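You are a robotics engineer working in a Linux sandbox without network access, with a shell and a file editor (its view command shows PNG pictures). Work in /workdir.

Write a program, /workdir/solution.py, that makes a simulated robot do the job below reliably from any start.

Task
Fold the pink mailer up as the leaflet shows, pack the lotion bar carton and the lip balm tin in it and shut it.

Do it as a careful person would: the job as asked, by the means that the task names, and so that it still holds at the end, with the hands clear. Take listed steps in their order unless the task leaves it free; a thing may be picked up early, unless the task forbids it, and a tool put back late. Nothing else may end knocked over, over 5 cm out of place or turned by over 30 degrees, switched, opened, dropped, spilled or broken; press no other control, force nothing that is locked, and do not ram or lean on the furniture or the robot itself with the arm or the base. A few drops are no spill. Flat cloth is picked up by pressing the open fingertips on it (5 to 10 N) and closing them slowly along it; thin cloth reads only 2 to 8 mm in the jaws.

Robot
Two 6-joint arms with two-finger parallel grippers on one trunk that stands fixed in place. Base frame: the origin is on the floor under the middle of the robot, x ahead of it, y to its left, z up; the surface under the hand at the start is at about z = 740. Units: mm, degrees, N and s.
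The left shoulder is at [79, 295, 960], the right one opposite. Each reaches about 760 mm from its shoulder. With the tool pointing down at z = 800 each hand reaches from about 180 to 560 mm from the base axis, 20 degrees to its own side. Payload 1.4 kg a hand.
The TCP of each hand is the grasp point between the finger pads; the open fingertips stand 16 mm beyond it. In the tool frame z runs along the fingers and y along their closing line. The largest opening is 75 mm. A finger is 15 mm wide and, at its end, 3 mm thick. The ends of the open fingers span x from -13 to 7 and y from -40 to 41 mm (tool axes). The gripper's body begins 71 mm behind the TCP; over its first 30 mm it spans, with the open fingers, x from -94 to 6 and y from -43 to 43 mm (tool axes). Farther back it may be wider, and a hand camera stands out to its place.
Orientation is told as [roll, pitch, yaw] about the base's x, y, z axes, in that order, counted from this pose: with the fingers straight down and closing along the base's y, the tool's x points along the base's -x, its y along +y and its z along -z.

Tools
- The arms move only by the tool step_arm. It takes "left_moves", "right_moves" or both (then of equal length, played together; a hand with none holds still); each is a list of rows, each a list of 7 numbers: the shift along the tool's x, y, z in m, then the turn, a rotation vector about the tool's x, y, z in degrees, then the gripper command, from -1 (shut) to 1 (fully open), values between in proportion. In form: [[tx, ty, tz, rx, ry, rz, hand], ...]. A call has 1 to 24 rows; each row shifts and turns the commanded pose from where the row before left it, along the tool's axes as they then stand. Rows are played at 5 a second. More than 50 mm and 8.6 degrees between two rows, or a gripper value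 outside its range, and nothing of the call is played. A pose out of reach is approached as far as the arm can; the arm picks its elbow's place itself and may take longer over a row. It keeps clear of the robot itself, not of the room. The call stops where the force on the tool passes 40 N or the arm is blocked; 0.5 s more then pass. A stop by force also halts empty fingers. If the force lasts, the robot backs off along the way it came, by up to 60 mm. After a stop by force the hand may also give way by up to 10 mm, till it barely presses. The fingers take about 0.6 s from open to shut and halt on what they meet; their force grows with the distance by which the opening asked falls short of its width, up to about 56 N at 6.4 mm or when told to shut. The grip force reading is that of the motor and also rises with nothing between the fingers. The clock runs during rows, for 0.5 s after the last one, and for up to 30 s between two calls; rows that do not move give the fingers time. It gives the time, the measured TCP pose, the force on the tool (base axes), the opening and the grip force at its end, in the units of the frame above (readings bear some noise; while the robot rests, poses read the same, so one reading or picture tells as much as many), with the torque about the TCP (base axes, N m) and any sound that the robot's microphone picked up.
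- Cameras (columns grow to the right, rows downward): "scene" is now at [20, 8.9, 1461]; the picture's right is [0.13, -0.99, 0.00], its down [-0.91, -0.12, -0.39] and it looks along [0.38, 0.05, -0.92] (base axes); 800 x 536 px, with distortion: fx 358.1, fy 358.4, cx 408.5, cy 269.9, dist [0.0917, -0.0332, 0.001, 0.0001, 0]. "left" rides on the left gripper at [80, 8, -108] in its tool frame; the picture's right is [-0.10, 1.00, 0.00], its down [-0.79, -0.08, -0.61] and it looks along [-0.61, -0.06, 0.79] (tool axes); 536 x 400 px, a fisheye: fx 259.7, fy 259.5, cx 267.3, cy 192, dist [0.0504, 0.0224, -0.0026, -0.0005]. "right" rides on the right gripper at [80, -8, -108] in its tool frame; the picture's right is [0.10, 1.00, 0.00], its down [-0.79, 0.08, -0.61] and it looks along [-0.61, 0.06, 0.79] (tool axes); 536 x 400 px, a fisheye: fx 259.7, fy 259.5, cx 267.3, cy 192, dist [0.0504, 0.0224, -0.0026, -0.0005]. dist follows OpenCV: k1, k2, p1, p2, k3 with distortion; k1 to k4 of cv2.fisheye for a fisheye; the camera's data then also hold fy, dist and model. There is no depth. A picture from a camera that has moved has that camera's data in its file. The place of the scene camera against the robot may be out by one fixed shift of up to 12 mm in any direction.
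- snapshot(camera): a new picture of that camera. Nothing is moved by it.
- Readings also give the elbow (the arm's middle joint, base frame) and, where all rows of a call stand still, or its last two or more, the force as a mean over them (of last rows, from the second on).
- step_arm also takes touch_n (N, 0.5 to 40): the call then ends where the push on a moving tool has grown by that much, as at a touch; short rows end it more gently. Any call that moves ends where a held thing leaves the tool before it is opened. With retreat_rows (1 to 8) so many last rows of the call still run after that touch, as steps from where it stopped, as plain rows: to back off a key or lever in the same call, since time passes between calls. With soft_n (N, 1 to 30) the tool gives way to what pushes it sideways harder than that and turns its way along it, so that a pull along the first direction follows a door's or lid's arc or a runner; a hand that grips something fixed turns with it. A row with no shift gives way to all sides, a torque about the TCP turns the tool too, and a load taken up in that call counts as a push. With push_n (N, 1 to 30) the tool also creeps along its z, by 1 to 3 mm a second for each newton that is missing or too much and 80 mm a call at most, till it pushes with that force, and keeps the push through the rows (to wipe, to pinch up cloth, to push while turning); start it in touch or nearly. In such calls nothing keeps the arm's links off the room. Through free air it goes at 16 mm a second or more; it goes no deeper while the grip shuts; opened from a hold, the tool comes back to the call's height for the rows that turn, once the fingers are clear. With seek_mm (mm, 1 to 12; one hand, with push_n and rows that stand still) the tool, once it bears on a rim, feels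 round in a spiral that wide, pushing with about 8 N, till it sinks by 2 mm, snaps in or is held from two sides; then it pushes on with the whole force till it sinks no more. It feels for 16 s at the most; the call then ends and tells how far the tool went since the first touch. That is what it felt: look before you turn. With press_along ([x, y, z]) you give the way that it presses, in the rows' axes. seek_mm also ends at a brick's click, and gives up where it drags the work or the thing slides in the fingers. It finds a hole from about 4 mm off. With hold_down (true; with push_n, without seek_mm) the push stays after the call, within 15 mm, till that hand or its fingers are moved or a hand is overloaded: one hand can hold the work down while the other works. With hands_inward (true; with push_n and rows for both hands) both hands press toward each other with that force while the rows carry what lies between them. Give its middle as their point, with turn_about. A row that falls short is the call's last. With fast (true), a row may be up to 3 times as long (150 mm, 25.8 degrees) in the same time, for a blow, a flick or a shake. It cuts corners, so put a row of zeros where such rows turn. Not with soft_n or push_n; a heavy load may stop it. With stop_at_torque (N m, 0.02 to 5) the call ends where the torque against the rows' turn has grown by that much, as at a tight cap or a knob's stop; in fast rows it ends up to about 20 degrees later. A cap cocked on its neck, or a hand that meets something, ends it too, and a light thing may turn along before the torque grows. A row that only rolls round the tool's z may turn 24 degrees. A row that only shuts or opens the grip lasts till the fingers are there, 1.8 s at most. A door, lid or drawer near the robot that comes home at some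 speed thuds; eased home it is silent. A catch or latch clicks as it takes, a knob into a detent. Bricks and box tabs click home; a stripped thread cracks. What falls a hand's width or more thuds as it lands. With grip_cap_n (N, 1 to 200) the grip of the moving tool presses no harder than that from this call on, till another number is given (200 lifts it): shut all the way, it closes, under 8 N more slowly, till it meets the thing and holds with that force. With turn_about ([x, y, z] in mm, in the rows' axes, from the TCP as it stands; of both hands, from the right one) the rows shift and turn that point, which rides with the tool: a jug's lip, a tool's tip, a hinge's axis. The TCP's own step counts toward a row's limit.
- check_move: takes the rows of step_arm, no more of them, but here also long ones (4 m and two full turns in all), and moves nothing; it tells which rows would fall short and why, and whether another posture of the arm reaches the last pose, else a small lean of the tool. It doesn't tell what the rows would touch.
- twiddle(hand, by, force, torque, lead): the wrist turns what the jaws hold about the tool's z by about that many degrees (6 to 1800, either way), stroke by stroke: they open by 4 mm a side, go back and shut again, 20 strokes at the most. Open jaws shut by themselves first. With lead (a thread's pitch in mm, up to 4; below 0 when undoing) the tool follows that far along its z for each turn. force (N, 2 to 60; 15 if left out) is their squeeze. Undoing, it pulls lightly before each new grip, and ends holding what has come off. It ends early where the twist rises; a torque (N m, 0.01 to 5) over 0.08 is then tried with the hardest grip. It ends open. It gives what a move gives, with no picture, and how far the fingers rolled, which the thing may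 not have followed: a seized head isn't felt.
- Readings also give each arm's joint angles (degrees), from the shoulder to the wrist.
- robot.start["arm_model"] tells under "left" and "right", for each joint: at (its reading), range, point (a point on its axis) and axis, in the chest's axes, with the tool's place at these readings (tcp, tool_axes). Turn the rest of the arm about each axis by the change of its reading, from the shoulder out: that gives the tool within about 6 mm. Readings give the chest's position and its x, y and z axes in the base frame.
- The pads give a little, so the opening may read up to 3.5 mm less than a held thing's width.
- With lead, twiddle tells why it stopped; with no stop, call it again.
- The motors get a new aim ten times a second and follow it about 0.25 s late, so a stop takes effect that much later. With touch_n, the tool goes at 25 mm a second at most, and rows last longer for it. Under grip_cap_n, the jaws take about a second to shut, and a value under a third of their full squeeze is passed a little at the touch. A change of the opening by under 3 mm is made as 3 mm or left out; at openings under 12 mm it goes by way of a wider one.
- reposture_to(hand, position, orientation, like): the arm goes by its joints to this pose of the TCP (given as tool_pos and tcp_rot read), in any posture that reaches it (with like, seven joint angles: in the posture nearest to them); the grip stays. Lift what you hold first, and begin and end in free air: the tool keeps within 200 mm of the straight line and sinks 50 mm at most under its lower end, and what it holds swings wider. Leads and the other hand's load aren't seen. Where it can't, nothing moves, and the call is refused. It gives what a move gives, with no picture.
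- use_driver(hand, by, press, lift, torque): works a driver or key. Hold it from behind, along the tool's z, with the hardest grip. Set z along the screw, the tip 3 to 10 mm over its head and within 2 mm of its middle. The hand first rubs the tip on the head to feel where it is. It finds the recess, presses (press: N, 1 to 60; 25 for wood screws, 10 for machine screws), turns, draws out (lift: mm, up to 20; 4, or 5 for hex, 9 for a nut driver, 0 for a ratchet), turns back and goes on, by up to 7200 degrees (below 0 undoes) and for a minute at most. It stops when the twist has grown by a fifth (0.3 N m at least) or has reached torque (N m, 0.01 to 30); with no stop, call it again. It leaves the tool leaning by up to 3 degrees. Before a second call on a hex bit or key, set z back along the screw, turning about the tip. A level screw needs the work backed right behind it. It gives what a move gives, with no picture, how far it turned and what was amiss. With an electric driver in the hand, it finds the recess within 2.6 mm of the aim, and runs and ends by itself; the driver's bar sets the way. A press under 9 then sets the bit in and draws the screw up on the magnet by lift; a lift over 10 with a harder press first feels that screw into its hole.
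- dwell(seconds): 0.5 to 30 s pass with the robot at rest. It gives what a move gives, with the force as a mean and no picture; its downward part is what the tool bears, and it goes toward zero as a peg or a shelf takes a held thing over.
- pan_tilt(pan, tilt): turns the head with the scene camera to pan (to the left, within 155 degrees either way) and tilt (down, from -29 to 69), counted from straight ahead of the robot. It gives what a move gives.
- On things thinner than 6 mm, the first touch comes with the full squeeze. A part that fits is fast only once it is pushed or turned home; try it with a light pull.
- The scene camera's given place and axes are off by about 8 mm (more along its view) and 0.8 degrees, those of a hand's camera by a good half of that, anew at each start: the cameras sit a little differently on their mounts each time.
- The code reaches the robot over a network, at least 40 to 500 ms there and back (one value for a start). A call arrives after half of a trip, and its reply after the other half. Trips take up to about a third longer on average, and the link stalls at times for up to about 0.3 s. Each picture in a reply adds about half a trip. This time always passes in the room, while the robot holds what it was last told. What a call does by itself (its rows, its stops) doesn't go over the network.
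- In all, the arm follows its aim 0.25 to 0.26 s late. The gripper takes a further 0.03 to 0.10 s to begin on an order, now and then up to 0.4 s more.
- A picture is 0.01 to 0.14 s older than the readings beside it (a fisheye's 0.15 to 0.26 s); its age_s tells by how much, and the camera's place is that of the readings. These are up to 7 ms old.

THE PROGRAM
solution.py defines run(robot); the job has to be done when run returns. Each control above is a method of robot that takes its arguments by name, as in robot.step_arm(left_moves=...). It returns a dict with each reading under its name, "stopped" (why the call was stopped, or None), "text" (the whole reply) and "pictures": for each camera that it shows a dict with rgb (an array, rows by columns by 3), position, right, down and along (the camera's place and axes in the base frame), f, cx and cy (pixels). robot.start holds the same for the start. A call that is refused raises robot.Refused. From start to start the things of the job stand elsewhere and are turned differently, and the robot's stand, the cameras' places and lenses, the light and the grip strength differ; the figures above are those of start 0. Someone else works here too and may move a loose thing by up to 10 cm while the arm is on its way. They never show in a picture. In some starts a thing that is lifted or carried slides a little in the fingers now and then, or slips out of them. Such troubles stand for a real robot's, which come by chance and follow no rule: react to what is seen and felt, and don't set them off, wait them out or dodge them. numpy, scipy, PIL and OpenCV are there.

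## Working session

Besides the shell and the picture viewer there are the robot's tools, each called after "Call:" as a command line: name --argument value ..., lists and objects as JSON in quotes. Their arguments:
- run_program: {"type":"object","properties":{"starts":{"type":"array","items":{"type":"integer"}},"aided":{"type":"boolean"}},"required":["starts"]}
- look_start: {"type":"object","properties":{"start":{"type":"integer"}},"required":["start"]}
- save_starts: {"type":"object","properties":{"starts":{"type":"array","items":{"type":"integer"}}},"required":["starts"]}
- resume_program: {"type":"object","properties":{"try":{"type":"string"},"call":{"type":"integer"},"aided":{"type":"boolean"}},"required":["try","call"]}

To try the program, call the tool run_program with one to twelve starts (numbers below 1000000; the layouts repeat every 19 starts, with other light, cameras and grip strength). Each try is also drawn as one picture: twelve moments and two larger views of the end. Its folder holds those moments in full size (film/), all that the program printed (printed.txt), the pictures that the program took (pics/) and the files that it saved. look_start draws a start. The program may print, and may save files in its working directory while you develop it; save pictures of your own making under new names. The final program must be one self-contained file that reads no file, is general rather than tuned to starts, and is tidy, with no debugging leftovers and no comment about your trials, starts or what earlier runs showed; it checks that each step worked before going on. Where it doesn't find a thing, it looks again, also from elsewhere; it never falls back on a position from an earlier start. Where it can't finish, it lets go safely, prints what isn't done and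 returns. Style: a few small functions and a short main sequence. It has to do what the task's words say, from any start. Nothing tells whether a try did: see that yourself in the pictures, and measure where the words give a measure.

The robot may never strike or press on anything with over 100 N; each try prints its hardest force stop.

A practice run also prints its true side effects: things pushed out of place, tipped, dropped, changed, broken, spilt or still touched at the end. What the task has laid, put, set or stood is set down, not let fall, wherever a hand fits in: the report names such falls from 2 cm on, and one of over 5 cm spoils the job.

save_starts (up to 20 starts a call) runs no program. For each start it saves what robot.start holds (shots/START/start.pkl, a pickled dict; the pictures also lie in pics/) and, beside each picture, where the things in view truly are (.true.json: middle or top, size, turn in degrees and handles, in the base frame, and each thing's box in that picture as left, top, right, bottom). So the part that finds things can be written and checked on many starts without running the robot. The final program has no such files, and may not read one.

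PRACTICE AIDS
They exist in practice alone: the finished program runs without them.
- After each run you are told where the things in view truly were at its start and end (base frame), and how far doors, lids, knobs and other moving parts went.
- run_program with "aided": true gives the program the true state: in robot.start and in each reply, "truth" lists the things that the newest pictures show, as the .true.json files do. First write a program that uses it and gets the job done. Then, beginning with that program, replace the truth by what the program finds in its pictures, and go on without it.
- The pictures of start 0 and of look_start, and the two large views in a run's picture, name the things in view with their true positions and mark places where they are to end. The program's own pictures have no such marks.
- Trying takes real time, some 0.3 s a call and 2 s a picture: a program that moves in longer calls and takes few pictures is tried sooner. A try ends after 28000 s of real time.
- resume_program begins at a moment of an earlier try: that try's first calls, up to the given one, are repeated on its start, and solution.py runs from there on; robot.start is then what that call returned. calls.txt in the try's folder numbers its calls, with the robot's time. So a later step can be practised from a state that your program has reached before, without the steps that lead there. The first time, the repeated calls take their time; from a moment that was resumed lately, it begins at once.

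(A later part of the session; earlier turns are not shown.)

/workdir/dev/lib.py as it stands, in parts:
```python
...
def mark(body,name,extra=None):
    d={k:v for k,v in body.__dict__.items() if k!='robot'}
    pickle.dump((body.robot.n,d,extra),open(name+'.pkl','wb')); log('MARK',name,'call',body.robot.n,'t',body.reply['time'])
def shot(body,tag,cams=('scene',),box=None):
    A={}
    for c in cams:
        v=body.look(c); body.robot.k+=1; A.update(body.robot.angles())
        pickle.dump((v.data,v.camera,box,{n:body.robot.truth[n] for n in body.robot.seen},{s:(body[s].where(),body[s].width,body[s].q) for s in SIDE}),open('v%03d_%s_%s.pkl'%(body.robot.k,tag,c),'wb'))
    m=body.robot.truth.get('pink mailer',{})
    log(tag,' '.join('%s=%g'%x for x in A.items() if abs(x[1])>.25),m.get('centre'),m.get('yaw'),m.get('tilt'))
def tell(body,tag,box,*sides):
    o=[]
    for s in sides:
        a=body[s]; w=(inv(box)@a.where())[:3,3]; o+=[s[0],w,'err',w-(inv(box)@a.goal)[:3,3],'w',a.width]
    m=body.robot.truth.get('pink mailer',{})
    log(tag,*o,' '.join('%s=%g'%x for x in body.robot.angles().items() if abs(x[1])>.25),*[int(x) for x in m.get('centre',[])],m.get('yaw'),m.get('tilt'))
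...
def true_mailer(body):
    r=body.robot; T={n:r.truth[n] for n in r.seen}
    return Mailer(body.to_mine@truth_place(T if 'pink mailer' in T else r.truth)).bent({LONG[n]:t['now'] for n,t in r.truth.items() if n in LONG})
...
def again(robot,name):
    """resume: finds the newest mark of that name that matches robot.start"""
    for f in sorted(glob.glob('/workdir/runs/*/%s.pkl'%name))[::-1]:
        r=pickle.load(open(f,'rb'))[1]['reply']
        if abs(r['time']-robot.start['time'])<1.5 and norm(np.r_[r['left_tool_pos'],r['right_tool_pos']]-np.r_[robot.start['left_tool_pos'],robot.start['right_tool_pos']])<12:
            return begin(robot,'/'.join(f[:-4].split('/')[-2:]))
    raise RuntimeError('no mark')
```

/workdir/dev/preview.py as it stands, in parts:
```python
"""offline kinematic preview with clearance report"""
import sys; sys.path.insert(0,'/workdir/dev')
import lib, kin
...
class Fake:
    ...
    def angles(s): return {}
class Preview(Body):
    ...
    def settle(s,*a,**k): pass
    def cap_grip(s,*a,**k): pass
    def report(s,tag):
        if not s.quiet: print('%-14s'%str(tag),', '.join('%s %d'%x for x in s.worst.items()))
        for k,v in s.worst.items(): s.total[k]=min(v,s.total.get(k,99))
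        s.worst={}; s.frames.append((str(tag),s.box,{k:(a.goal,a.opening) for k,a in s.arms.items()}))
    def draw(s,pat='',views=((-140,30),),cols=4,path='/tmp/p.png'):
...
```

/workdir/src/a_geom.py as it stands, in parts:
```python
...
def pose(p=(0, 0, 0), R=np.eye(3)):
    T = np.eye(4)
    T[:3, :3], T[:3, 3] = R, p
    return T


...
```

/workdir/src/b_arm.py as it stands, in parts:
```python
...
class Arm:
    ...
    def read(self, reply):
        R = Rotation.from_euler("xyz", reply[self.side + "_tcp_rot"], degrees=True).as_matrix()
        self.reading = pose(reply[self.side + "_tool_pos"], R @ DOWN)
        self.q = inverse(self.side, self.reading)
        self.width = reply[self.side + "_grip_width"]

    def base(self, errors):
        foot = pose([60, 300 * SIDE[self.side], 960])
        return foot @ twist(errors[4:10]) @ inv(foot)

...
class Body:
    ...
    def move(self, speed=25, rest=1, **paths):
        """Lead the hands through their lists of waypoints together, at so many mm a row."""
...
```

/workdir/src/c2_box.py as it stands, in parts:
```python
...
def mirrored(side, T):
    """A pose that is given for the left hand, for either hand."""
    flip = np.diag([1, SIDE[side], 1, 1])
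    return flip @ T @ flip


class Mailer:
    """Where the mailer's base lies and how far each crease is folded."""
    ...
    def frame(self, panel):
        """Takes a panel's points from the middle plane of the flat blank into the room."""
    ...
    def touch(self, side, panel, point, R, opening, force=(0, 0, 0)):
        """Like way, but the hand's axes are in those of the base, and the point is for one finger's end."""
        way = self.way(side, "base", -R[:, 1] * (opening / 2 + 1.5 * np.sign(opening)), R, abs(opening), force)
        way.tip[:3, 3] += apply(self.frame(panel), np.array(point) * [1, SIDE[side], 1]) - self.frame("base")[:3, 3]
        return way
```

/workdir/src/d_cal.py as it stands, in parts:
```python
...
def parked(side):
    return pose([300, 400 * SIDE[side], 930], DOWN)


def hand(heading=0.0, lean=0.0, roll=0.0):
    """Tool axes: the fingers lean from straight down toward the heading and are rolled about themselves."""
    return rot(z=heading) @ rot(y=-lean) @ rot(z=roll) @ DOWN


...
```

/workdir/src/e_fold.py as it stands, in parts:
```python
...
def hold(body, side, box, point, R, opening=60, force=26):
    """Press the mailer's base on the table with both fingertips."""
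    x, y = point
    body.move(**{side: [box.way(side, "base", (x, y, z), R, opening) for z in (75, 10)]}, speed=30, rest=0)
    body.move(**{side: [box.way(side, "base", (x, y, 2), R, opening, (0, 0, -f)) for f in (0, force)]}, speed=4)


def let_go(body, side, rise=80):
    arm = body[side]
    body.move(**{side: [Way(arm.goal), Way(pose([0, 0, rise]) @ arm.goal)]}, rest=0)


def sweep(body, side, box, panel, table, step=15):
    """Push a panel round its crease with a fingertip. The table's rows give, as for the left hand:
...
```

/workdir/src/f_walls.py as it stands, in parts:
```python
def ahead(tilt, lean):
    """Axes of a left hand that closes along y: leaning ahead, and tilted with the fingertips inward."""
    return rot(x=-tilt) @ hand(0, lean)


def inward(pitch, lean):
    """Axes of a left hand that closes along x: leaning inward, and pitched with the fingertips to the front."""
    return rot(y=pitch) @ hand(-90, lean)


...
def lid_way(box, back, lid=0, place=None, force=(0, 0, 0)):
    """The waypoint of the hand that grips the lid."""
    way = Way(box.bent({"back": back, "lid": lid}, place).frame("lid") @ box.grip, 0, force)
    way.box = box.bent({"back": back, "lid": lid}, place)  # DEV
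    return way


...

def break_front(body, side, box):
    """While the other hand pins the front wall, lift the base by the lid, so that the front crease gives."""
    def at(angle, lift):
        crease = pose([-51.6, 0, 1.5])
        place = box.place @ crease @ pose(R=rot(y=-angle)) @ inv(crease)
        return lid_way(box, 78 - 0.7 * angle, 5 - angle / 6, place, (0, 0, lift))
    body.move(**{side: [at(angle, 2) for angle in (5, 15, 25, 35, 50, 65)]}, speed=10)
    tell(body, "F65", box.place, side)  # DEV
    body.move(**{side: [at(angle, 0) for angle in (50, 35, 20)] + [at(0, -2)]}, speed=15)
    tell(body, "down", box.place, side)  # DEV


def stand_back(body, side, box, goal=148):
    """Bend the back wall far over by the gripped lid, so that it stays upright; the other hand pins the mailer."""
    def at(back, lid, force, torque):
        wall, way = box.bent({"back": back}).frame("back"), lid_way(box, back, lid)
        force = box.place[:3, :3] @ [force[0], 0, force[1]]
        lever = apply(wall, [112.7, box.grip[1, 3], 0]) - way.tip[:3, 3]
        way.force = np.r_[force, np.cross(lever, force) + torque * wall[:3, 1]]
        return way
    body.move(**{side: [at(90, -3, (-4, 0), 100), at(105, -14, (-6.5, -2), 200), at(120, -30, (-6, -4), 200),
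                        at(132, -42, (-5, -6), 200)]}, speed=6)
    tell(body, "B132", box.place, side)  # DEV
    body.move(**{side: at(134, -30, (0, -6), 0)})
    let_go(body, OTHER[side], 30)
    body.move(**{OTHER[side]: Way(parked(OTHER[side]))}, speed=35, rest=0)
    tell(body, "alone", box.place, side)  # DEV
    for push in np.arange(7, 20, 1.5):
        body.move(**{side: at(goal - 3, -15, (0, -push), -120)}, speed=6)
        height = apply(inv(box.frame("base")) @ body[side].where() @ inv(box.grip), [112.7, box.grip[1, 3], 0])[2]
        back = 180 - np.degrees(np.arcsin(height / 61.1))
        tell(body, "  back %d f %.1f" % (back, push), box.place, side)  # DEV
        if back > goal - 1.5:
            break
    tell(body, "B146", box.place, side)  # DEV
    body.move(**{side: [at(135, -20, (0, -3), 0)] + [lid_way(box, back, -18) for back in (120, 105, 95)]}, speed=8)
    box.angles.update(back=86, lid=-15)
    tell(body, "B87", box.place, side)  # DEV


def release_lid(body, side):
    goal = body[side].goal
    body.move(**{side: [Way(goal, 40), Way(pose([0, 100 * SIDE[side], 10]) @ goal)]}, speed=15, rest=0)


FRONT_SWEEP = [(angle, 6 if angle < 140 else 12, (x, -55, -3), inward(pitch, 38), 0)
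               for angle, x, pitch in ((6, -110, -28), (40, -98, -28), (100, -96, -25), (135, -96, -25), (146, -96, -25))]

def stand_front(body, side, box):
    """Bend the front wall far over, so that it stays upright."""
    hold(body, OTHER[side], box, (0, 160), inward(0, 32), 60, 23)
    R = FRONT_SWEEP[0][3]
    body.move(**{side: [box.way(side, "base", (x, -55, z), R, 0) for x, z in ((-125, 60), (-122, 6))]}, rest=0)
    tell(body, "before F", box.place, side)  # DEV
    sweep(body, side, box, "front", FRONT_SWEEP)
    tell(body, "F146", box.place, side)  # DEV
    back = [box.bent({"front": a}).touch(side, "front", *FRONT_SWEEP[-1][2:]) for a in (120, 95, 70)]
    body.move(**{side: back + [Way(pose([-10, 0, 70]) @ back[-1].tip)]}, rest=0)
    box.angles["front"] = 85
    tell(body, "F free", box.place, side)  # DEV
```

```bash
cd /workdir; python - <<'EOF'
s=open('src/f_walls.py').read()
i=s.index('def break_front'); j=s.index('def stand_back')
s=s[:i]+'''def pin_front(body, side, box):
    hold(body, side, box, (-72, 40), inward(-22, 28), 0, 22)


def unpin(body, side):
    let_go(body, side, 35)
    body.move(**{side: Way(pose([0, 170 * SIDE[side], 40]) @ body[side].goal)}, speed=35, rest=0)


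def break_front(body, side, box):
    """While the other hand pins the front wall, lift the base by the lid, so that the front crease gives."""
    def at(angle, lift):
        crease = pose([-51.6, 0, 1.5])
        place = box.place @ crease @ pose(R=rot(y=-angle)) @ inv(crease)
        return lid_way(box, 90 - angle / 5, -17 - angle / 8, place, (0, 0, lift))
    pin_front(body, OTHER[side], box)
    body.move(**{side: [at(angle, 2) for angle in (5, 15, 25, 35, 50, 65)]}, speed=10)
    tell(body, "F65", box.place, side)  # DEV
    body.move(**{side: [at(angle, 0) for angle in (50, 35, 25)]}, speed=15, rest=0)
    unpin(body, OTHER[side])
    body.move(**{side: [at(12, 0), lid_way(box, 95, -17)]}, speed=12)
    box.angles["front"] = 27
    tell(body, "down", box.place, side)  # DEV


'''+s[j:]
s=s.replace('''    body.move(**{side: [at(90, -3,''','''    pin_front(body, OTHER[side], box)
    body.move(**{side: [at(90, -3,''')
s=s.replace('''    let_go(body, OTHER[side], 30)
    body.move(**{OTHER[side]: Way(parked(OTHER[side]))}, speed=35, rest=0)
''','''    unpin(body, OTHER[side])
''').replace("np.arange(7, 20, 1.5)","(14, 16, 18)").replace("for back in (120, 105, 95)]","for back in (120, 105, 90)]").replace("goal=148","goal=149")
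s=s.replace("((6, -110, -28), (40, -98, -28),","((18, -108, -30), (45, -100, -30),").replace("(-122, 6))","(-118, 12))")
open('src/f_walls.py','w').write(s)
EOF
cat > src/g_sides.py <<'EOF'


def front_way(side, box, front=87, up=28, opening=0, press=0, place=None):
    """The waypoint of a hand that holds the front wall from above."""
    R = rot(y=-90) @ inward(0, 26)
    return box.bent({"front": front}, place).way(side, "front", (-51.6 - up, 58, 0), R, opening, (0, 0, -press))


def take_front(body, side, box):
    front = box.angles["front"]
    body.move(**{side: front_way(side, box, front, 95, 40)})
    body.move(**{side: front_way(side, box, front, 28, 40)}, speed=15)
    body.settle(side, within=1)
    body.move(**{side: front_way(side, box, front)}, rest=3)
    body.move(**{side: [front_way(side, box, front, press=14), front_way(side, box, press=14)]}, speed=4)
    box.angles["front"] = 87
    tell(body, "F held", box.place, side)  # DEV


EAR_SWEEPS = {
    "front ear": [(-25, 4, (-68, 125, -3), inward(-30, 35), 0), (35, 4, (-68, 125, -3), inward(-25, 40), 0),
                  (60, 3, (-70, 123, -5), inward(-15, 42), 0), (100, 3, (-72, 121, -6), inward(0, 42), 0),
                  (160, 4, (-72, 121, -6), inward(12, 40), 0)],
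    "back ear": [(-32, 4, (80, 125, -3), inward(-12, 42), 0), (35, 4, (74, 125, -3), inward(-8, 42), 0),
                 (60, 3, (70, 123, -5), inward(-5, 42), 0), (100, 3, (72, 121, -6), inward(-5, 42), 0),
                 (160, 4, (72, 121, -6), inward(-14, 40), 0)]}


def fold_ear(body, side, box, ear):
    """Turn an ear far into the box, so that it stays in line with the side."""
    panel, table = side + " " + ear, EAR_SWEEPS[ear]
    start = box.bent({panel: table[0][0]}).touch(side, panel, *table[0][2:])
    body.move(**{side: [Way(pose([0, 25 * SIDE[side], 50]) @ start.tip, 0), start]}, rest=0)
    tell(body, ear + " start", box.place, side)  # DEV
    sweep(body, side, box, panel, table, 25)
    tell(body, ear, box.place, side)  # DEV
    back = [box.bent({panel: angle}).touch(side, panel, *table[3][2:]) for angle in (125, 95, 70)]
    body.move(**{side: back + [Way(pose([0, 30 * SIDE[side], 45]) @ back[-1].tip)]}, speed=15, rest=0)
    box.angles[panel] = 84


def roll_wall(body, side, box):
    """Raise a side wall and roll its inner half over the ears."""
    other = OTHER[side]

    def at(angles, r, z, tilt, opening, push=0):
        bent = box.bent({side + " " + name: angle for name, angle in zip(("outer", "top", "inner"), angles)})
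        way = bent.touch(side, side + " inner", (-4, 156.2 + r, z), ahead(tilt, 20), opening)
        way.force[:3] = push * bent.frame(side + " inner")[:3, 2]
        return way
    lifted = pose([0, 0, 32]) @ box.place @ pose(R=rot(x=3 * SIDE[side], y=-6))
    body.move(**{other: [front_way(other, box), front_way(other, box, place=lifted)]}, speed=10)
    tell(body, "lifted", box.place, other)  # DEV
    body.move(**{side: [at((0, 0, 0), 78, 85, 40, 60), at((0, 0, 0), 78, 28, 52, 60), at((0, 0, 0), 42, 22, 55, 60)]}, rest=0)
    tell(body, "under", box.place, side)  # DEV
    body.move(**{other: [front_way(other, box), front_way(other, box, press=14)]}, speed=8)
    tell(body, "lowered", box.place, side, other)  # DEV
    body.move(**{side: [at((o, 5, 0), r, -3, tilt, 60, 1) for o, r, tilt in ((20, 35, 55), (40, 20, 45), (60, 10, 35), (78, 5, 20), (90, 5, 10))]}, speed=10)
    tell(body, "wall up", box.place, side)  # DEV
    body.move(**{side: [at((65, 5, 0), 10, -3, 30, 60), at((42, 5, 0), 15, -5, 45, 60), at((42, 5, 0), 85, -5, 45, 55),
                        at((42, 5, 0), 85, -12, 50, -55), at((42, 5, 0), 40, -10, 50, -55)]}, rest=0)
    tell(body, "changed", box.place, side)  # DEV
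    for stage in ROLL:
        body.move(**{side: [at(angles, r, -2, tilt, -opening, push) for angles, r, tilt, opening, push in stage]}, speed=5, rest=2)
        tell(body, "roll %s" % (stage[-1],), box.place, side)  # DEV
    box.angles.update({side + " outer": 88, side + " top": 80, side + " inner": 50})


# Angles of the three creases, the inner finger's distance from the last one, the hand's tilt and opening, the push.
ROLL = [[((70, 12, 3), 40, 35, 55, 0.3), ((90, 15, 5), 40, 20, 55, 1), ((90, 35, 10), 35, 10, 55, 2), ((90, 55, 10), 25, 0, 50, 1.5)],
        [((90, 75, 8), 18, 0, 40, 2), ((90, 90, 8), 16, 0, 36, 3), ((90, 90, 15), 16, 0, 34, 5)],
        [((90, 90, 25), 17, 0, 32, 6), ((90, 90, 45), 20, 0, 29, 5), ((90, 90, 65), 27, 0, 22, 3)]]


def lock_wall(body, side, box):
    """Pinch the rolled wall lightly and press it down with the palm till its tab clicks into the base."""
    def at(x, z, lean, opening, press=0):
        return box.way(side, "base", (x, 85, z), hand(0, lean), opening, (0, 0, -press))
    body.move(**{side: [at(4, 36, 28, 36), at(24, 21, 47, 36)]}, speed=6)
    tell(body, "low", box.place, side)  # DEV
    body.cap_grip(side, 4)
    for opening in (24, 16, 12.5, 9.4):
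        body.move(**{side: at(24, 20, 47, opening)}, rest=2)
        tell(body, "pinch %d" % opening, box.place, side)  # DEV
    body.sounds = ""
    for press in (0, 3, 6, 9):
        body.move(**{side: at(25, 10, 47, 9.4, press)}, speed=3)
        tell(body, "drag %d" % press, box.place, side)  # DEV
    for press in (5, 8, 11, 14):
        if body.sounds:
            break
        body.move(**{side: at(25, 11, 47, 18, press)}, speed=3, rest=2)
        tell(body, "press %d" % press, box.place, side)  # DEV
    body.cap_grip(side, 200)
    body.move(**{side: [at(25, 14, 47, 18), at(25, 20, 45, 40), at(0, 85, 30, 40)]}, speed=15, rest=0)
    box.angles.update({side + " outer": 90, side + " top": 86, side + " inner": 94})
    tell(body, "locked", box.place, side)  # DEV
EOF
python /tmp/t.py 3 2>&1| cut -c1-170 | tail -0
cat > /tmp/t.py <<'EOF'
import sys; sys.path.insert(0,'/workdir/dev')
from preview import *
b=Preview(); b.sounds=''; box=b.box=Mailer(pose([440,0,TABLE])); S,O='left','right'
box.grip = mirrored(S, pose([184, 50, 0], ahead(90, -38))); b.move(left=lid_way(box,75,10)); b.worst={}
stand_back(b,S,box); break_front(b,S,box); release_lid(b,S); b.report('free'); stand_front(b,O,box)
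let_go(b,S); b.report('let go'); b.frames=[]
take_front(b,O,box)
for e in EAR_SWEEPS: fold_ear(b,S,box,e)
roll_wall(b,S,box); lock_wall(b,S,box)
b.draw(cols=4)
EOF
python /tmp/t.py | sed 's/[lr] tip[a-z/ ]* -[0-9]*,*//g' | cut -c1-170
```

```text
B132           l finger/tuck -10, l finger/left wing -1, 
alone          
B146           
B87            far -600, l J4 8
F65              l finger/lid -10, l finger/tuck -22, l finger/left wing -3,  far -588
down           far -572
free           far -572, l J4 9
before F       
F146             hands 46
F free         hands 52,  
let go         
F held         
front ear start 
front ear       hands 45
back ear start hands 53,  l finger/left wing -15,  l body/left wing 1
back ear        l finger/left wing -17, l body/left wing 3, hands 49
lifted          l body/left wing 4
under           r finger/front -4
lowered         r finger/front -5
wall up         l finger/left inner -12, hands 25, hands* 50
changed        hands 45
roll ((90, 55, 10), 25, 0, 50, 1.5)  hands 47
roll ((90, 90, 15), 16, 0, 34, 5) hands 49, 
roll ((90, 90, 65), 27, 0, 22, 3) hands 46, 
low            hands 47,  l finger/left inner -28
pinch 24       hands 53,  l finger/left inner -29
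pinch 16       hands 53,  l finger/left inner -28
pinch 12       hands 53,  l finger/left outer -7, l finger/left top 0, l finger/left inner -24
pinch 9        hands 53,   l finger/left front ear -2, l finger/left back ear -5, l finger/left outer -27, l finger/left top 0, l finger/left inner -24
drag 0         hands 54,   l finger/left front ear -7, l finger/left back ear -11, l finger/left outer -30, l finger/left top -1, l finger/left inner -29, l body/left top
drag 3           l finger/left front ear -7, l finger/left back ear -11, l finger/left outer -30, l finger/left top -1, l finger/left inner -28, l body/left front ear 6, 
drag 6           l finger/left front ear -7, l finger/left back ear -11, l finger/left outer -30, l finger/left top -1, l finger/left inner -28, l body/left front ear 6, 
drag 9           l finger/left front ear -7, l finger/left back ear -11, l finger/left outer -30, l finger/left top -1, l finger/left inner -28, l body/left front ear 6, 
press 5        hands 54, l finger/left inner -29, l body/left front ear 6, l body/left outer 4, l body/left top 3, l body/left inner 3
press 8        hands 54, l finger/left inner -28, l body/left front ear 7, l body/left outer 5, l body/left top 3, l body/left inner 3
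press 11       hands 54, l finger/left inner -28, l body/left front ear 7, l body/left outer 5, l body/left top 3, l body/left inner 3
press 14       hands 54, l finger/left inner -28, l body/left front ear 7, l body/left outer 5, l body/left top 3, l body/left inner 3
locked         hands 48, l finger/left inner -29, l body/left front ear 7, l body/left outer 5, l body/left top 4, l body/left inner 4, 
```

```bash
cd /workdir; python - <<'EOF'
s=open('src/g_sides.py').read()
i=s.index('''    body.move(**{side: [at((o, 5, 0), r, -3'''); j=s.index("    for stage in ROLL")
s=s[:i]+s[j:]
s=s.replace("78, 85, 40, 60), at((0, 0, 0), 78, 28, 52, 60), at((0, 0, 0), 42, 22, 55, 60)","78, 85, 40, 0), at((0, 0, 0), 78, 30, 52, 0), at((0, 0, 0), 44, 20, 55, 0)")
s=s.replace("ROLL = [[((70, 12, 3), 40, 35, 55, 0.3),","ROLL = [[((15, 5, 3), 45, 55, 0, 1), ((30, 5, 3), 44, 52, 0, 1), ((50, 8, 3), 42, 45, 0, 1)],\n        [((70, 12, 3), 40, 35, 25, 0.3),")
s=s.replace("inward(-12, 42), 0), (35, 4, (74, 125, -3), inward(-8, 42), 0),","inward(-28, 42), 0), (35, 4, (74, 125, -3), inward(-14, 42), 0),")
s=s.replace("Way(pose([0, 25 * SIDE[side], 50]) @ start.tip, 0), start]","Way(pose([0, 45 * SIDE[side], z]) @ start.tip, 0) for z in (45, 15)] + [start]")
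open('src/g_sides.py','w').write(s)
EOF
python /tmp/t.py | sed 's/[lr] tip[a-z/ ]* -[0-9]*,*//g' | cut -c1-170 | sed -n '12,24p'
cat > solution.py <<'EOF'
import sys; sys.path.insert(0,'/workdir/dev')
from lib import *
def see(body,box,tag,S,*cams):
    shot(body,tag,('scene',)+cams,box.place); box.place=true_mailer(body).place; mark(body,tag,(box,S))
@quiet
def run(robot):
    body,(box,S)=again(robot,'pinned'); O=OTHER[S]; shot(body,'go'); let_go(body,O,30)
    stand_back(body,S,box); see(body,box,'back',S)
    break_front(body,S,box); release_lid(body,S); see(body,box,'broken',S,S,O)
    stand_front(body,O,box); let_go(body,S); see(body,box,'front',S,S,O)
    box.angles['front']=body.robot.truth['F']['now']
    take_front(body,O,box); see(body,box,'held',S,S)
    for e in EAR_SWEEPS: fold_ear(body,S,box,e); see(body,box,e[:-4]+'ear',S,S)
    roll_wall(body,S,box); see(body,box,'rolled',S)
    lock_wall(body,S,box); see(body,box,'locked',S,S,O)
EOF
```

```text
F held         
front ear start 
front ear       hands 45
back ear start hands 53,   l finger/left wing 0
back ear        hands 49, l body/left wing 4
lifted          l body/left wing 4
under           r finger/front -4
lowered         r finger/front -5
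roll ((50, 8, 3), 42, 45, 0, 1) 
roll ((90, 55, 10), 25, 0, 50, 1.5)  hands 47
roll ((90, 90, 15), 16, 0, 34, 5) hands 49, 
roll ((90, 90, 65), 27, 0, 22, 3) hands 46, 
low            hands 47,  l finger/left inner -28
```

Call:
resume_program --try "056_start7" --call 85 --aided true

```text
start 7: the program ran to its end; ended at 329 s after 105 calls; force stops 0; side effects: mailer front is still touched; picture: runs/058_start7/film.png
truly, at the start (base frame, mm): pink mailer middle [451.0, -112.0, 741.0], turned -119.0 degrees; lotion bar carton middle [564.0, 212.0, 749.0], turned -99.0 degrees; pink mailer inside top [454.0, -114.0, 743.0], turned -119.0 degrees; lip balm tin middle [575.0, -368.0, 748.0], turned -84.0 degrees; pink mailer right inner wall middle [360.0, -274.0, 741.0], turned to -0.0 degrees (shut 90.0, open 0.0); pink mailer right wall top middle [376.0, -245.0, 741.0], turned to -0.0 degrees (shut 90.0, open 0.0); pink mailer right outer wall middle [393.0, -216.0, 741.0], turned to -0.0 degrees (shut 90.0, open 0.0); pink mailer right back ear middle [469.0, -245.0, 741.0], turned to 0.0 degrees (shut 90.0, open 0.0)
truly, at the end (base frame, mm): pink mailer middle [455.0, 9.0, 744.0], turned -90.0 degrees; lotion bar carton middle [564.0, 212.0, 749.0], turned -99.0 degrees; pink mailer inside top [459.0, 9.0, 745.0], turned -90.0 degrees; lip balm tin middle [575.0, -368.0, 748.0], turned -84.0 degrees; pink mailer left front ear middle [401.0, 117.0, 771.0], turned to -2.4 degrees (shut 90.0, open 0.0); pink mailer front wall middle [401.0, 9.0, 774.0], turned to 84.8 degrees (shut 90.0, open 0.0); pink mailer left outer wall middle [455.0, 128.0, 742.0], turned to 1.2 degrees (shut 90.0, open 0.0); pink mailer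 right inner wall middle [456.0, -89.0, 811.0], turned to 66.6 degrees (shut 90.0, open 0.0); pink mailer left wall top middle [456.0, 162.0, 742.0], turned to 0.3 degrees (shut 90.0, open 0.0); pink mailer right wall top middle [456.0, -117.0, 797.0], turned to 39.9 degrees (shut 90.0, open 0.0); pink mailer right lid wing middle [564.0, -89.0, 838.0], turned to 1.0 degrees (shut 90.0, open 0.0); pink mailer left back ear middle [521.0, 116.0, 767.0], turned to -7.2 degrees (shut 90.0, open 0.0); pink mailer right back ear middle [499.0, -81.0, 780.0], turned to 75.2 degrees (shut 90.0, open 0.0); pink mailer back wall middle [519.0, 9.0, 771.0], turned to 66.7 degrees (shut 90.0, open 0.0); pink mailer left inner wall middle [456.0, 194.0, 743.0], turned to 0.2 degrees (shut 90.0, open 0.0); pink mailer right front ear middle [424.0, -78.0, 777.0], turned to 83.7 degrees (shut 90.0, open 0.0)
truly, parts that move: pink mailer right inner wall turns from 90 (shut) to 0 (open) degrees: -0 at the start, -0 to 113 on the way, 66.6 at the end; pink mailer right wall top turns from 90 (shut) to 0 (open) degrees: -0 at the start, -0.6 to 76.5 on the way, 39.9 at the end; pink mailer right outer wall turns from 90 (shut) to 0 (open) degrees: -0 at the start, -0 to 89.9 on the way, 89.5 at the end; pink mailer right back ear turns from 90 (shut) to 0 (open) degrees: 0 at the start, -19.4 to 146 on the way, 75.2 at the end; pink mailer front wall turns from 90 (shut) to 0 (open) degrees: 0 at the start, 0 to 144.1 on the way, 84.8 at the end; pink mailer right lid wing turns from 90 (shut) to 0 (open) degrees: 1.1 at the start, 1 to 1.1 on the way, 1 at the end; pink mailer left outer wall turns from 90 (shut) to 0 (open) degrees: 0 at the start, 0 to 4.3 on the way, 1.2 at the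 end; pink mailer left front ear turns from 90 (shut) to 0 (open) degrees: 0 at the start, -15.3 to 0.4 on the way, -2.4 at the end
```

```bash
cd /workdir; for d in $(ls -d runs/* | tail -1); do echo $d; sed -E 's/ [A-Za-z]+=-?[01](\.[0-9])?\b//g; s/  +/ /g' $d/out.txt | cut -c1-170; done
```

```text
runs/058_start7
go B=73.8 lid=9.3 [435.0, 3.0, 743.0] -90.0 1
B132 r [ 8.3 -50.3 116.4] err [-2.4 0.4 -2.1] w 2.2 B=136 lid=-46.1 435 3 741 -90.0 0
alone r [ -9.1 -50.8 114.2] err [-0.9 -0.1 -0.6] w 2.2 B=135.8 lid=-31.8 Rbe=-2.7 435 3 741 -90.0 0
 back 143 f 14.0 r [-44.7 -51.4 90.8] err [ 1.3 -0.8 1.2] w 2.2 B=143.6 lid=-11.5 Rbe=-13.4 435 3 741 -90.0 0
 back 148 f 16.0 r [-46.2 -52.1 87.4] err [-0.2 -1.4 -2.3] w 2.2 B=145.8 lid=-13.8 Rbe=-19.4 435 3 741 -90.0 0
B146 r [-46.2 -52.1 87.4] err [-0.2 -1.4 -2.3] w 2.2 B=145.8 lid=-13.8 Rbe=-19.4 435 3 741 -90.0 0
B87 r [ 76.5 -49.8 133.1] err [2.8 0.9 2.5] w 2.2 B=88.7 lid=-16 Rbe=-7.2 439 2 742 -91.0 0
back B=88.7 lid=-16 Rbe=-7.2 [439.0, 2.0, 742.0] -91.0 0
MARK back call 97 t 174.8
F65 r [-70.2 -55.7 200.3] err [18.2 -5. 3.8] w 2.2 F=54.2 B=68.3 lid=-4.5 Lbe=-7.2 Rbe=-7.2 410 -5 784 -96.0 55
down r [ 62.9 -48.2 134.9] err [1.7 2.5 2.6] w 2.2 B=92.4 lid=-13.8 Rbe=-7.2 440 3 742 -92.0 0
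broken lid=-15.2 Lbe=-7.2 Rbe=-7.2 [439.0, 1.0, 741.0] -93.0 0
MARK broken call 108 t 197.6
before F l [-123.8 -51.6 9.2] err [-5.8 3.4 -4.3] w 0.0 F=23.8 B=81.1 lid=-15.2 Rbe=-7.2 439 1 742 -93.0 0
 sweep 33 18 f 0.0 l [-107.8 -54.4 -16.3] err [ -4.2 0.6 -13.3] w 0.0 F=24.1 B=81.1 lid=-15.2 Rbe=-7.2 439 1 742 -93.0 0
 sweep 33 18 f 2.7 l [-108.1 -53.9 -14.1] err [ -4.6 1.1 -11.1] w 0.0 F=27.2 B=81.1 lid=-15.2 Lbe=-7.2 Rbe=-7.2 439 1 742 -93.0 0
 sweep 33 28 f 4.9 l [-108.5 -54. -7.3] err [-5.3 1. -4.3] w 0.0 F=35.2 B=81.1 lid=-15.2 Lbe=-7.2 Rbe=-7.2 439 1 742 -93.0 0
 sweep 43 58 f 5.7 l [-104.4 -61. 8.6] err [-3.9 -6. 11.6] w 0.0 F=58 B=81 lid=-15.2 Lbe=-7.2 Rbe=-7.2 Ro=2.6 439 1 746 -93.0 3
 sweep 73 78 f 3.4 l [-103. -59.9 1.1] err [-5. -4.9 4.1] w 0.0 F=76.8 B=80.9 lid=-15.2 Lbe=-7.2 Rbe=-7.2 439 1 742 -93.0 0
 sweep 93 93 f 2.6 l [-103.5 -59.5 -3. ] err [-7. -4.5 -0. ] w 0.0 F=92.6 B=80.9 lid=-15.2 Lbe=-7.2 Rbe=-7.2 439 1 742 -93.0 0
 sweep 108 106 f 2.6 l [-103.2 -59.5 -4.1] err [-7.2 -4.5 -1.1] w 0.0 F=107.3 B=80.9 lid=-15.2 Lbe=-7.2 Rbe=-7.2 439 1 742 -93.0 0
 sweep 121 119 f 2.8 l [-102.5 -59.4 -4.7] err [-6.5 -4.4 -1.7] w 0.0 F=120 B=80.9 lid=-15.2 Lbe=-7.2 Rbe=-7.2 439 1 742 -93.0 0
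 sweep 134 130 f 3.2 l [-102.3 -58.2 -5.8] err [-6.3 -3.2 -2.8] w 0.0 F=132 B=80.9 lid=-15.2 Lbe=-7.2 Rbe=-7.2 439 1 742 -93.0 0
 sweep 145 136 f 3.7 l [-101.6 -59. -10.5] err [-5.6 -4. -7.5] w 0.0 F=138.3 B=80.9 lid=-15.2 Lfe=-3.2 Lbe=-7.2 Rfe=-3.3 Rbe=-7.2 439 1 741 -93.0 0
 sweep 146 138 f 5.2 l [-101.9 -58.6 -8.8] err [-5.9 -3.6 -5.8] w 0.0 F=140.3 B=80.9 lid=-15.2 Lfe=-6.7 Lbe=-7.2 Rfe=-6.7 Rbe=-7.2 440 1 741 -93.0 0
 sweep 146 139 f 6.4 l [-101.8 -58.7 -7.9] err [-5.8 -3.7 -4.9] w 0.0 F=141.2 B=80.9 lid=-15.2 Lfe=-9.1 Lbe=-7.2 Rfe=-9.1 Rbe=-7.2 440 1 741 -93.0 0
 sweep 146 140 f 7.4 l [-101.9 -58.6 -7.4] err [-5.9 -3.6 -4.4] w 0.0 F=141.9 B=80.9 lid=-15.2 Lfe=-10.9 Lbe=-7.2 Rfe=-10.9 Rbe=-7.2 440 1 741 -93.0 0
 sweep 146 141 f 8.3 l [-102.1 -58.6 -6.4] err [-6.1 -3.6 -3.4] w 0.0 F=142.9 B=80.9 lid=-15.2 Lfe=-12.8 Lbe=-7.2 Rfe=-12.8 Rbe=-7.2 440 1 741 -93.0 0
 sweep 146 143 f 9.0 l [-101.8 -58.8 -5.2] err [-5.8 -3.8 -2.2] w 0.0 F=144.1 B=80.9 lid=-15.2 Lfe=-15.3 Lbe=-7.2 Rfe=-15.3 Rbe=-7.2 440 1 741 -93.0 0
F146 l [-12.9 -58.8 33.9] err [ 3.6 -3.8 5.1] w 0.0 F=144.1 B=80.9 lid=-15.2 Lfe=-15.3 Lbe=-7.2 Rfe=-15.3 Rbe=-7.2 440 1 741 -93.0 0
F free l [-72.2 -58.7 116.6] err [ 7.3 -3.2 4.4] w 0.0 F=83.3 B=80.9 lid=-15.2 Lfe=-2.4 Rfe=-2.4 Rbe=-7.2 440 1 742 -93.0 0
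front F=83.3 B=80.9 lid=-15.2 Lfe=-2.4 Rfe=-2.4 Rbe=-7.2 [440.0, 1.0, 742.0] -93.0 0
MARK front call 131 t 231.6
F held l [-51.5 58.7 30.8] err [1.6 0.7 1.4] w 2.2 F=86.5 B=80.7 Lfe=-2.4 Lbe=-7.2 Rfe=-2.4 Rbe=-7.2 439 1 742 -93.0 0
held F=86.5 B=80.7 Lfe=-2.4 Lbe=-7.2 Rfe=-2.4 Rbe=-7.2 [439.0, 1.0, 742.0] -93.0 0
MARK held call 138 t 241.5
front ear start r [ -76.1 -114.8 21. ] err [-4.1 5.2 4.2] w 0.0 F=86.6 B=80.7 lid=-15.3 Lfe=-2.4 Lbe=-7.2 Rfe=-2.4 Rbe=-7.2 439 1 742 -93.0 0
 sweep 0 -1 f 0.0 r [ -71.2 -123.5 -4. ] err [-3.2 1.5 -1. ] w 0.0 F=86.6 B=80.7 lid=-15.3 Lfe=-2.4 Lbe=-7.2 Rbe=-7.2 439 1 742 -93.0 0
 sweep 23 14 f 0.2 r [ -66.8 -123.3 -8.6] err [ 1.2 1.7 -5.6] w 0.0 F=86.6 B=80.7 Lfe=-2.4 Lbe=-7.2 Rfe=15.7 Rbe=-7.2 439 1 742 -93.0 0
 sweep 39 34 f 1.3 r [ -67.2 -123. -6.6] err [ 1.2 1.6 -3.3] w 0.0 F=86.5 B=80.7 Lfe=-2.4 Lbe=-7.2 Rfe=37.8 Rbe=-7.2 440 2 742 -93.0 0
 sweep 59 73 f 2.0 r [ -78.1 -128. 4. ] err [-8.1 -4.9 9. ] w 0.0 F=86.5 B=80.7 Lfe=-2.4 Lbe=-7.2 Rfe=75.1 Rbe=-7.2 440 2 742 -93.0 0
 sweep 98 92 f 0.2 r [ -72.9 -122.9 -9.7] err [-1. -1.8 -3.7] w 0.0 F=86.5 B=80.7 Lfe=-2.4 Lbe=-7.2 Rfe=98.1 Rbe=-7.2 440 2 742 -93.0 0
 sweep 117 111 f 0.9 r [ -72.2 -121.5 -10. ] err [-0.2 -0.5 -4. ] w 0.0 F=86.5 B=80.7 Lfe=-2.4 Lbe=-7.2 Rfe=116.2 Rbe=-7.2 440 2 742 -93.0 0
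 sweep 136 139 f 1.7 r [ -73.6 -121.2 -4. ] err [-1.6 -0.2 2. ] w 0.0 F=86.5 B=80.7 Lfe=-2.4 Lbe=-7.2 Rfe=141.7 Rbe=-7.2 440 2 742 -93.0 0
 sweep 160 160 f 1.3 r [ -72.9 -119.7 -5.7] err [-0.9 1.3 0.3] w 0.0 F=86.5 B=80.7 Lfe=-2.4 Lbe=-7.2 Rfe=159.2 Rbe=-7.2 440 2 742 -93.0 0
front ear r [-35.5 -54.4 23.7] err [-0.8 -1.2 0.9] w 0.0 F=86.5 B=80.7 Lfe=-2.4 Lbe=-7.2 Rfe=159.2 Rbe=-7.2 440 2 742 -93.0 0
frontear F=86.6 B=80.7 Lfe=-2.4 Lbe=-7.2 Rfe=83.7 Rbe=-7.2 [440.0, 1.0, 742.0] -93.0 0
MARK frontear call 150 t 259.3
back ear start r [ 86. -135.6 29.3] err [ 8.8 -18.2 1.1] w 0.0 F=86.7 B=77.2 Lfe=-2.4 Lbe=-7.2 Rfe=83.7 Rbe=-16.4 440 3 742 -92.0 0
 sweep -7 -28 f 0.0 r [ 82.9 -139.5 -17.4] err [ 5.1 -14.5 -14.4] w 0.0 F=86.6 B=77 Lfe=-2.4 Lbe=-7.2 Rfe=83.7 Rbe=-5.5 440 3 741 -92.0 0
 sweep -3 -20 f 2.9 r [ 83.5 -138.9 -13.8] err [ 6. -13.9 -10.8] w 0.0 F=86.6 B=77.7 Lfe=-2.4 Lbe=-7.2 Rfe=83.7 440 3 741 -92.0 0
 sweep 4 -9 f 4.0 r [ 84.2 -136.4 -11.8] err [ 7.5 -11.4 -8.8] w 0.0 F=86.6 B=78.9 Lfe=-2.4 Lbe=-7.2 Rfe=83.7 Rbe=11.8 440 3 741 -92.0 0
 sweep 15 11 f 4.0 r [ 80.5 -135.8 -5.9] err [ 4.7 -10.8 -2.9] w 0.0 F=86.6 B=90.7 Lfe=-2.4 Lbe=-7.2 Rfe=83.7 Rbe=19.7 440 3 741 -92.0 0
 sweep 36 50 f 4.0 r [ 75.6 -132.2 6.1] err [ 1.7 -7.3 9.2] w 0.0 F=86.7 B=93 Lfe=-2.4 Lbe=-7.2 Rfe=83.7 Rbe=53.8 440 3 742 -92.0 0
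 sweep 75 78 f 2.1 r [ 74.3 -121.4 -3.6] err [3.5 0.8 1.8] w 0.0 F=86.7 B=84 Lfe=-2.4 Lbe=-7.2 Rfe=83.7 Rbe=83.6 440 3 742 -92.0 0
 sweep 103 106 f 1.7 r [ 77.1 -120.3 -4.1] err [5.1 0.7 1.9] w 0.0 F=86.8 B=76.4 lid=-15.3 Lfe=-2.4 Lbe=-7.2 Rfe=83.7 Rbe=106.9 440 3 742 -92.0 0
 sweep 131 135 f 1.4 r [ 76.3 -120. -3.2] err [4.3 1. 2.8] w 0.0 F=86.8 B=72.6 lid=-15.4 Lfe=-2.4 Lbe=-7.2 Rfe=83.7 Rbe=130 440 3 742 -92.0 0
 sweep 160 158 f 0.8 r [ 73.2 -117.1 -6.8] err [ 1.2 3.9 -0.8] w 0.0 F=86.8 B=69 lid=-15.5 Lfe=-2.4 Lbe=-7.2 Rfe=83.7 Rbe=146 440 3 742 -92.0 0
back ear r [ 35.8 -57.1 24.3] err [ 0.7 -3.9 1.2] w 0.0 F=86.8 B=69 lid=-15.5 Lfe=-2.4 Lbe=-7.2 Rfe=83.7 Rbe=146 440 3 742 -92.0 0
backear F=86.8 B=68.8 Lfe=-2.4 Lbe=-7.2 Rfe=83.7 Rbe=75.2 [440.0, 3.0, 742.0] -92.0 0
MARK backear call 163 t 277.9
lifted l [-57.8 63.5 49.6] err [-2.1 4.2 -3.1] w 2.2 F=71.3 B=68.8 Lfe=-2.4 Lbe=-7.2 Rfe=83.7 Rbe=75.2 438 9 755 -92.0 11
under r [ -9.1 -205.9 19.3] err [-5.1 -5.7 -2.2] w 0.0 F=70.4 B=68.8 Lfe=-2.4 Lbe=-7.2 Rfe=83.6 Rbe=75.1 441 14 753 -91.0 11
lowered r [ -2.8 -204.9 22.3] err [ 1.2 -4.7 0.8] w 0.0 l [-46.4 64.4 30.7] err [6.7 6.4 1.2] w 2.2 F=86.6 B=69 Lfe=-2.4 Lbe=-7.2 Rfe=83.6 Rbe=75.1 Ro=7.9 Rt=5.4 Ri=4.9 4
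roll ((50, 8, 3), 42, 45, 0, 1) r [ -4.6 -153.3 90.1] err [-0.6 0. 0.3] w 0.0 F=86.7 B=69 Lfe=-2.4 Lbe=-7.2 Rfe=83.6 Rbe=75.1 Ro=46.4 Rt=8.6 Ri=7.7 447 10 742 -91.0 0
roll ((90, 55, 10), 25, 0, 50, 1.5) r [ -0.9 -78.5 85.4] err [3.1 8.9 6.7] w 51.5 F=86.8 B=69 Lfe=-2.4 Lbe=-7.2 Rfe=89.5 Rbe=90.6 Ro=89.9 Rt=43.7 Ri=19.5 447 10 741 -91.0
roll ((90, 90, 15), 16, 0, 34, 5) r [ -0.6 -76.8 67. ] err [3.4 7.2 6.8] w 33.2 F=86.8 B=68.9 Lfe=-2.4 Lbe=-7.2 Rfe=88.6 Rbe=86.8 Ro=83.8 Rt=76.5 Ri=24 447 10 741 -91.0 0
roll ((90, 90, 65), 27, 0, 22, 3) r [ 0.7 -76. 48.7] err [4.7 4.7 9.9] w 21.7 F=86.8 B=68.7 Lfe=-2.4 Lbe=-7.2 Rfe=89.2 Rbe=88.7 Ro=88.3 Rt=63.3 Ri=87.4 447 9 741 -91.0 0
rolled F=86.8 B=68.7 Lfe=-2.4 Lbe=-7.2 Rfe=89.2 Rbe=88.7 Ro=88.3 Rt=63.3 Ri=87.4 [447.0, 9.0, 741.0] -91.0 0
MARK rolled call 171 t 302.5
low r [ 19.3 -72.7 23.2] err [-4.7 12.3 0.7] w 36.3 F=86.8 B=68.6 lid=-16.2 Lfe=-2.4 Lbe=-7.2 Rfe=89.2 Rbe=88.7 Ro=88.3 Rt=59.4 Ri=90.7 447 9 742 -91.0 0
 STOP stopped in row 3 (right hand): the held thing left the tool; the commanded pose is now the measured one
pinch 24 r [ 23.3 -80. 24.1] err [-0.7 5. 2.6] w 23.2 F=86.7 B=68.5 lid=-16.3 Lfe=-2.4 Lbe=-7.2 Rfe=89.4 Rbe=89.1 Ro=89.2 Rt=56.7 Ri=105.4 447 9 741 -90.0 0
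pinch 16 r [ 23.2 -79.8 24.2] err [-0.8 5.2 2.7] w 23.2 F=86.7 B=68.4 lid=-16.3 Lfe=-2.4 Lbe=-7.2 Rfe=89.4 Rbe=89.1 Ro=89.2 Rt=56 Ri=106.3 447 9 741 -90.0 0
pinch 12 r [ 23.2 -79.6 24.2] err [-0.8 5.4 2.7] w 23.2 F=86.7 B=68.4 lid=-16.3 Lfe=-2.4 Lbe=-7.2 Rfe=89.4 Rbe=89.1 Ro=89.2 Rt=55.7 Ri=106.6 447 9 742 -90.0 0
pinch 9 r [ 23.4 -79.8 24.2] err [-0.6 5.2 2.7] w 23.2 F=86.7 B=68.3 lid=-16.3 Lfe=-2.4 Lbe=-7.2 Rfe=89.4 Rbe=89.1 Ro=89.2 Rt=55.6 Ri=106.7 447 9 742 -90.0 0
drag 0 r [ 26.7 -79. 21.2] err [1.7 6. 9.7] w 23.2 F=86.5 B=68.3 lid=-16.3 Lfe=-2.4 Lbe=-7.2 Rfe=89.4 Rbe=89.1 Ro=89.3 Rt=55.1 Ri=108 448 10 742 -90.0 0
drag 3 r [ 27.8 -79.1 19.8] err [2.8 5.9 8.3] w 23.2 F=86.4 B=68.2 lid=-16.3 Lfe=-2.4 Lbe=-7.2 Rfe=89.4 Rbe=89.2 Ro=89.3 Rt=55 Ri=108.7 449 10 742 -90.0 0
drag 6 r [ 28. -78.1 19.5] err [3. 6.9 8. ] w 23.6 F=86.4 B=68.1 lid=-16.3 Lfe=-2.4 Lbe=-7.2 Rfe=89.4 Rbe=89.1 Ro=89.3 Rt=54.4 Ri=108.9 449 10 742 -90.0 0
drag 9 r [ 28.7 -77.8 20. ] err [3.7 7.2 8.5] w 23.6 F=86.4 B=68.1 lid=-16.3 Lfe=-2.4 Lbe=-7.2 Rfe=89.4 Rbe=89.1 Ro=89.3 Rt=54.4 Ri=108.9 449 10 742 -90.0 0
press 5 r [ 28.2 -78.2 19. ] err [3.2 6.8 6.5] w 23.6 F=86.4 B=68 lid=-16.3 Lfe=-2.4 Lbe=-7.2 Rfe=89.4 Rbe=89.1 Ro=89.3 Rt=54.2 Ri=109.1 449 10 742 -90.0 0
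press 8 r [ 28.7 -77.9 19.6] err [3.7 7.1 7.1] w 23.6 F=86.4 B=67.9 lid=-16.3 Lfe=-2.4 Lbe=-7.2 Rfe=89.4 Rbe=89.1 Ro=89.3 Rt=54.2 Ri=109.2 449 10 742 -90.0 0
press 11 r [ 28.3 -78.2 19.5] err [3.3 6.8 7. ] w 23.2 F=86.4 B=67.9 lid=-16.3 Lfe=-2.4 Lbe=-7.2 Rfe=89.4 Rbe=89.1 Ro=89.3 Rt=54.1 Ri=109.3 449 10 742 -90.0 0
press 14 r [ 28.8 -78.2 20. ] err [3.8 6.8 7.5] w 23.2 F=86.4 B=67.8 lid=-16.3 Lfe=-2.4 Lbe=-7.2 Rfe=89.4 Rbe=89.1 Ro=89.3 Rt=54.2 Ri=109.4 449 10 742 -90.0 0
locked r [ 33.9 -64.6 167.9] err [33.9 20.4 81.4] w 39.7 F=84.7 B=66.7 lid=-17.7 Lfe=-2.4 Lbe=-7.2 Rfe=83.7 Rbe=75.2 Rt=39.9 Ri=66.6 455 9 744 -90.0 1
locked F=84.7 B=66.7 lid=-17.7 Lfe=-2.4 Lbe=-7.2 Rfe=83.7 Rbe=75.2 Rt=39.9 Ri=66.6 [455.0, 9.0, 744.0] -90.0 1
MARK locked call 190 t 327.6
```

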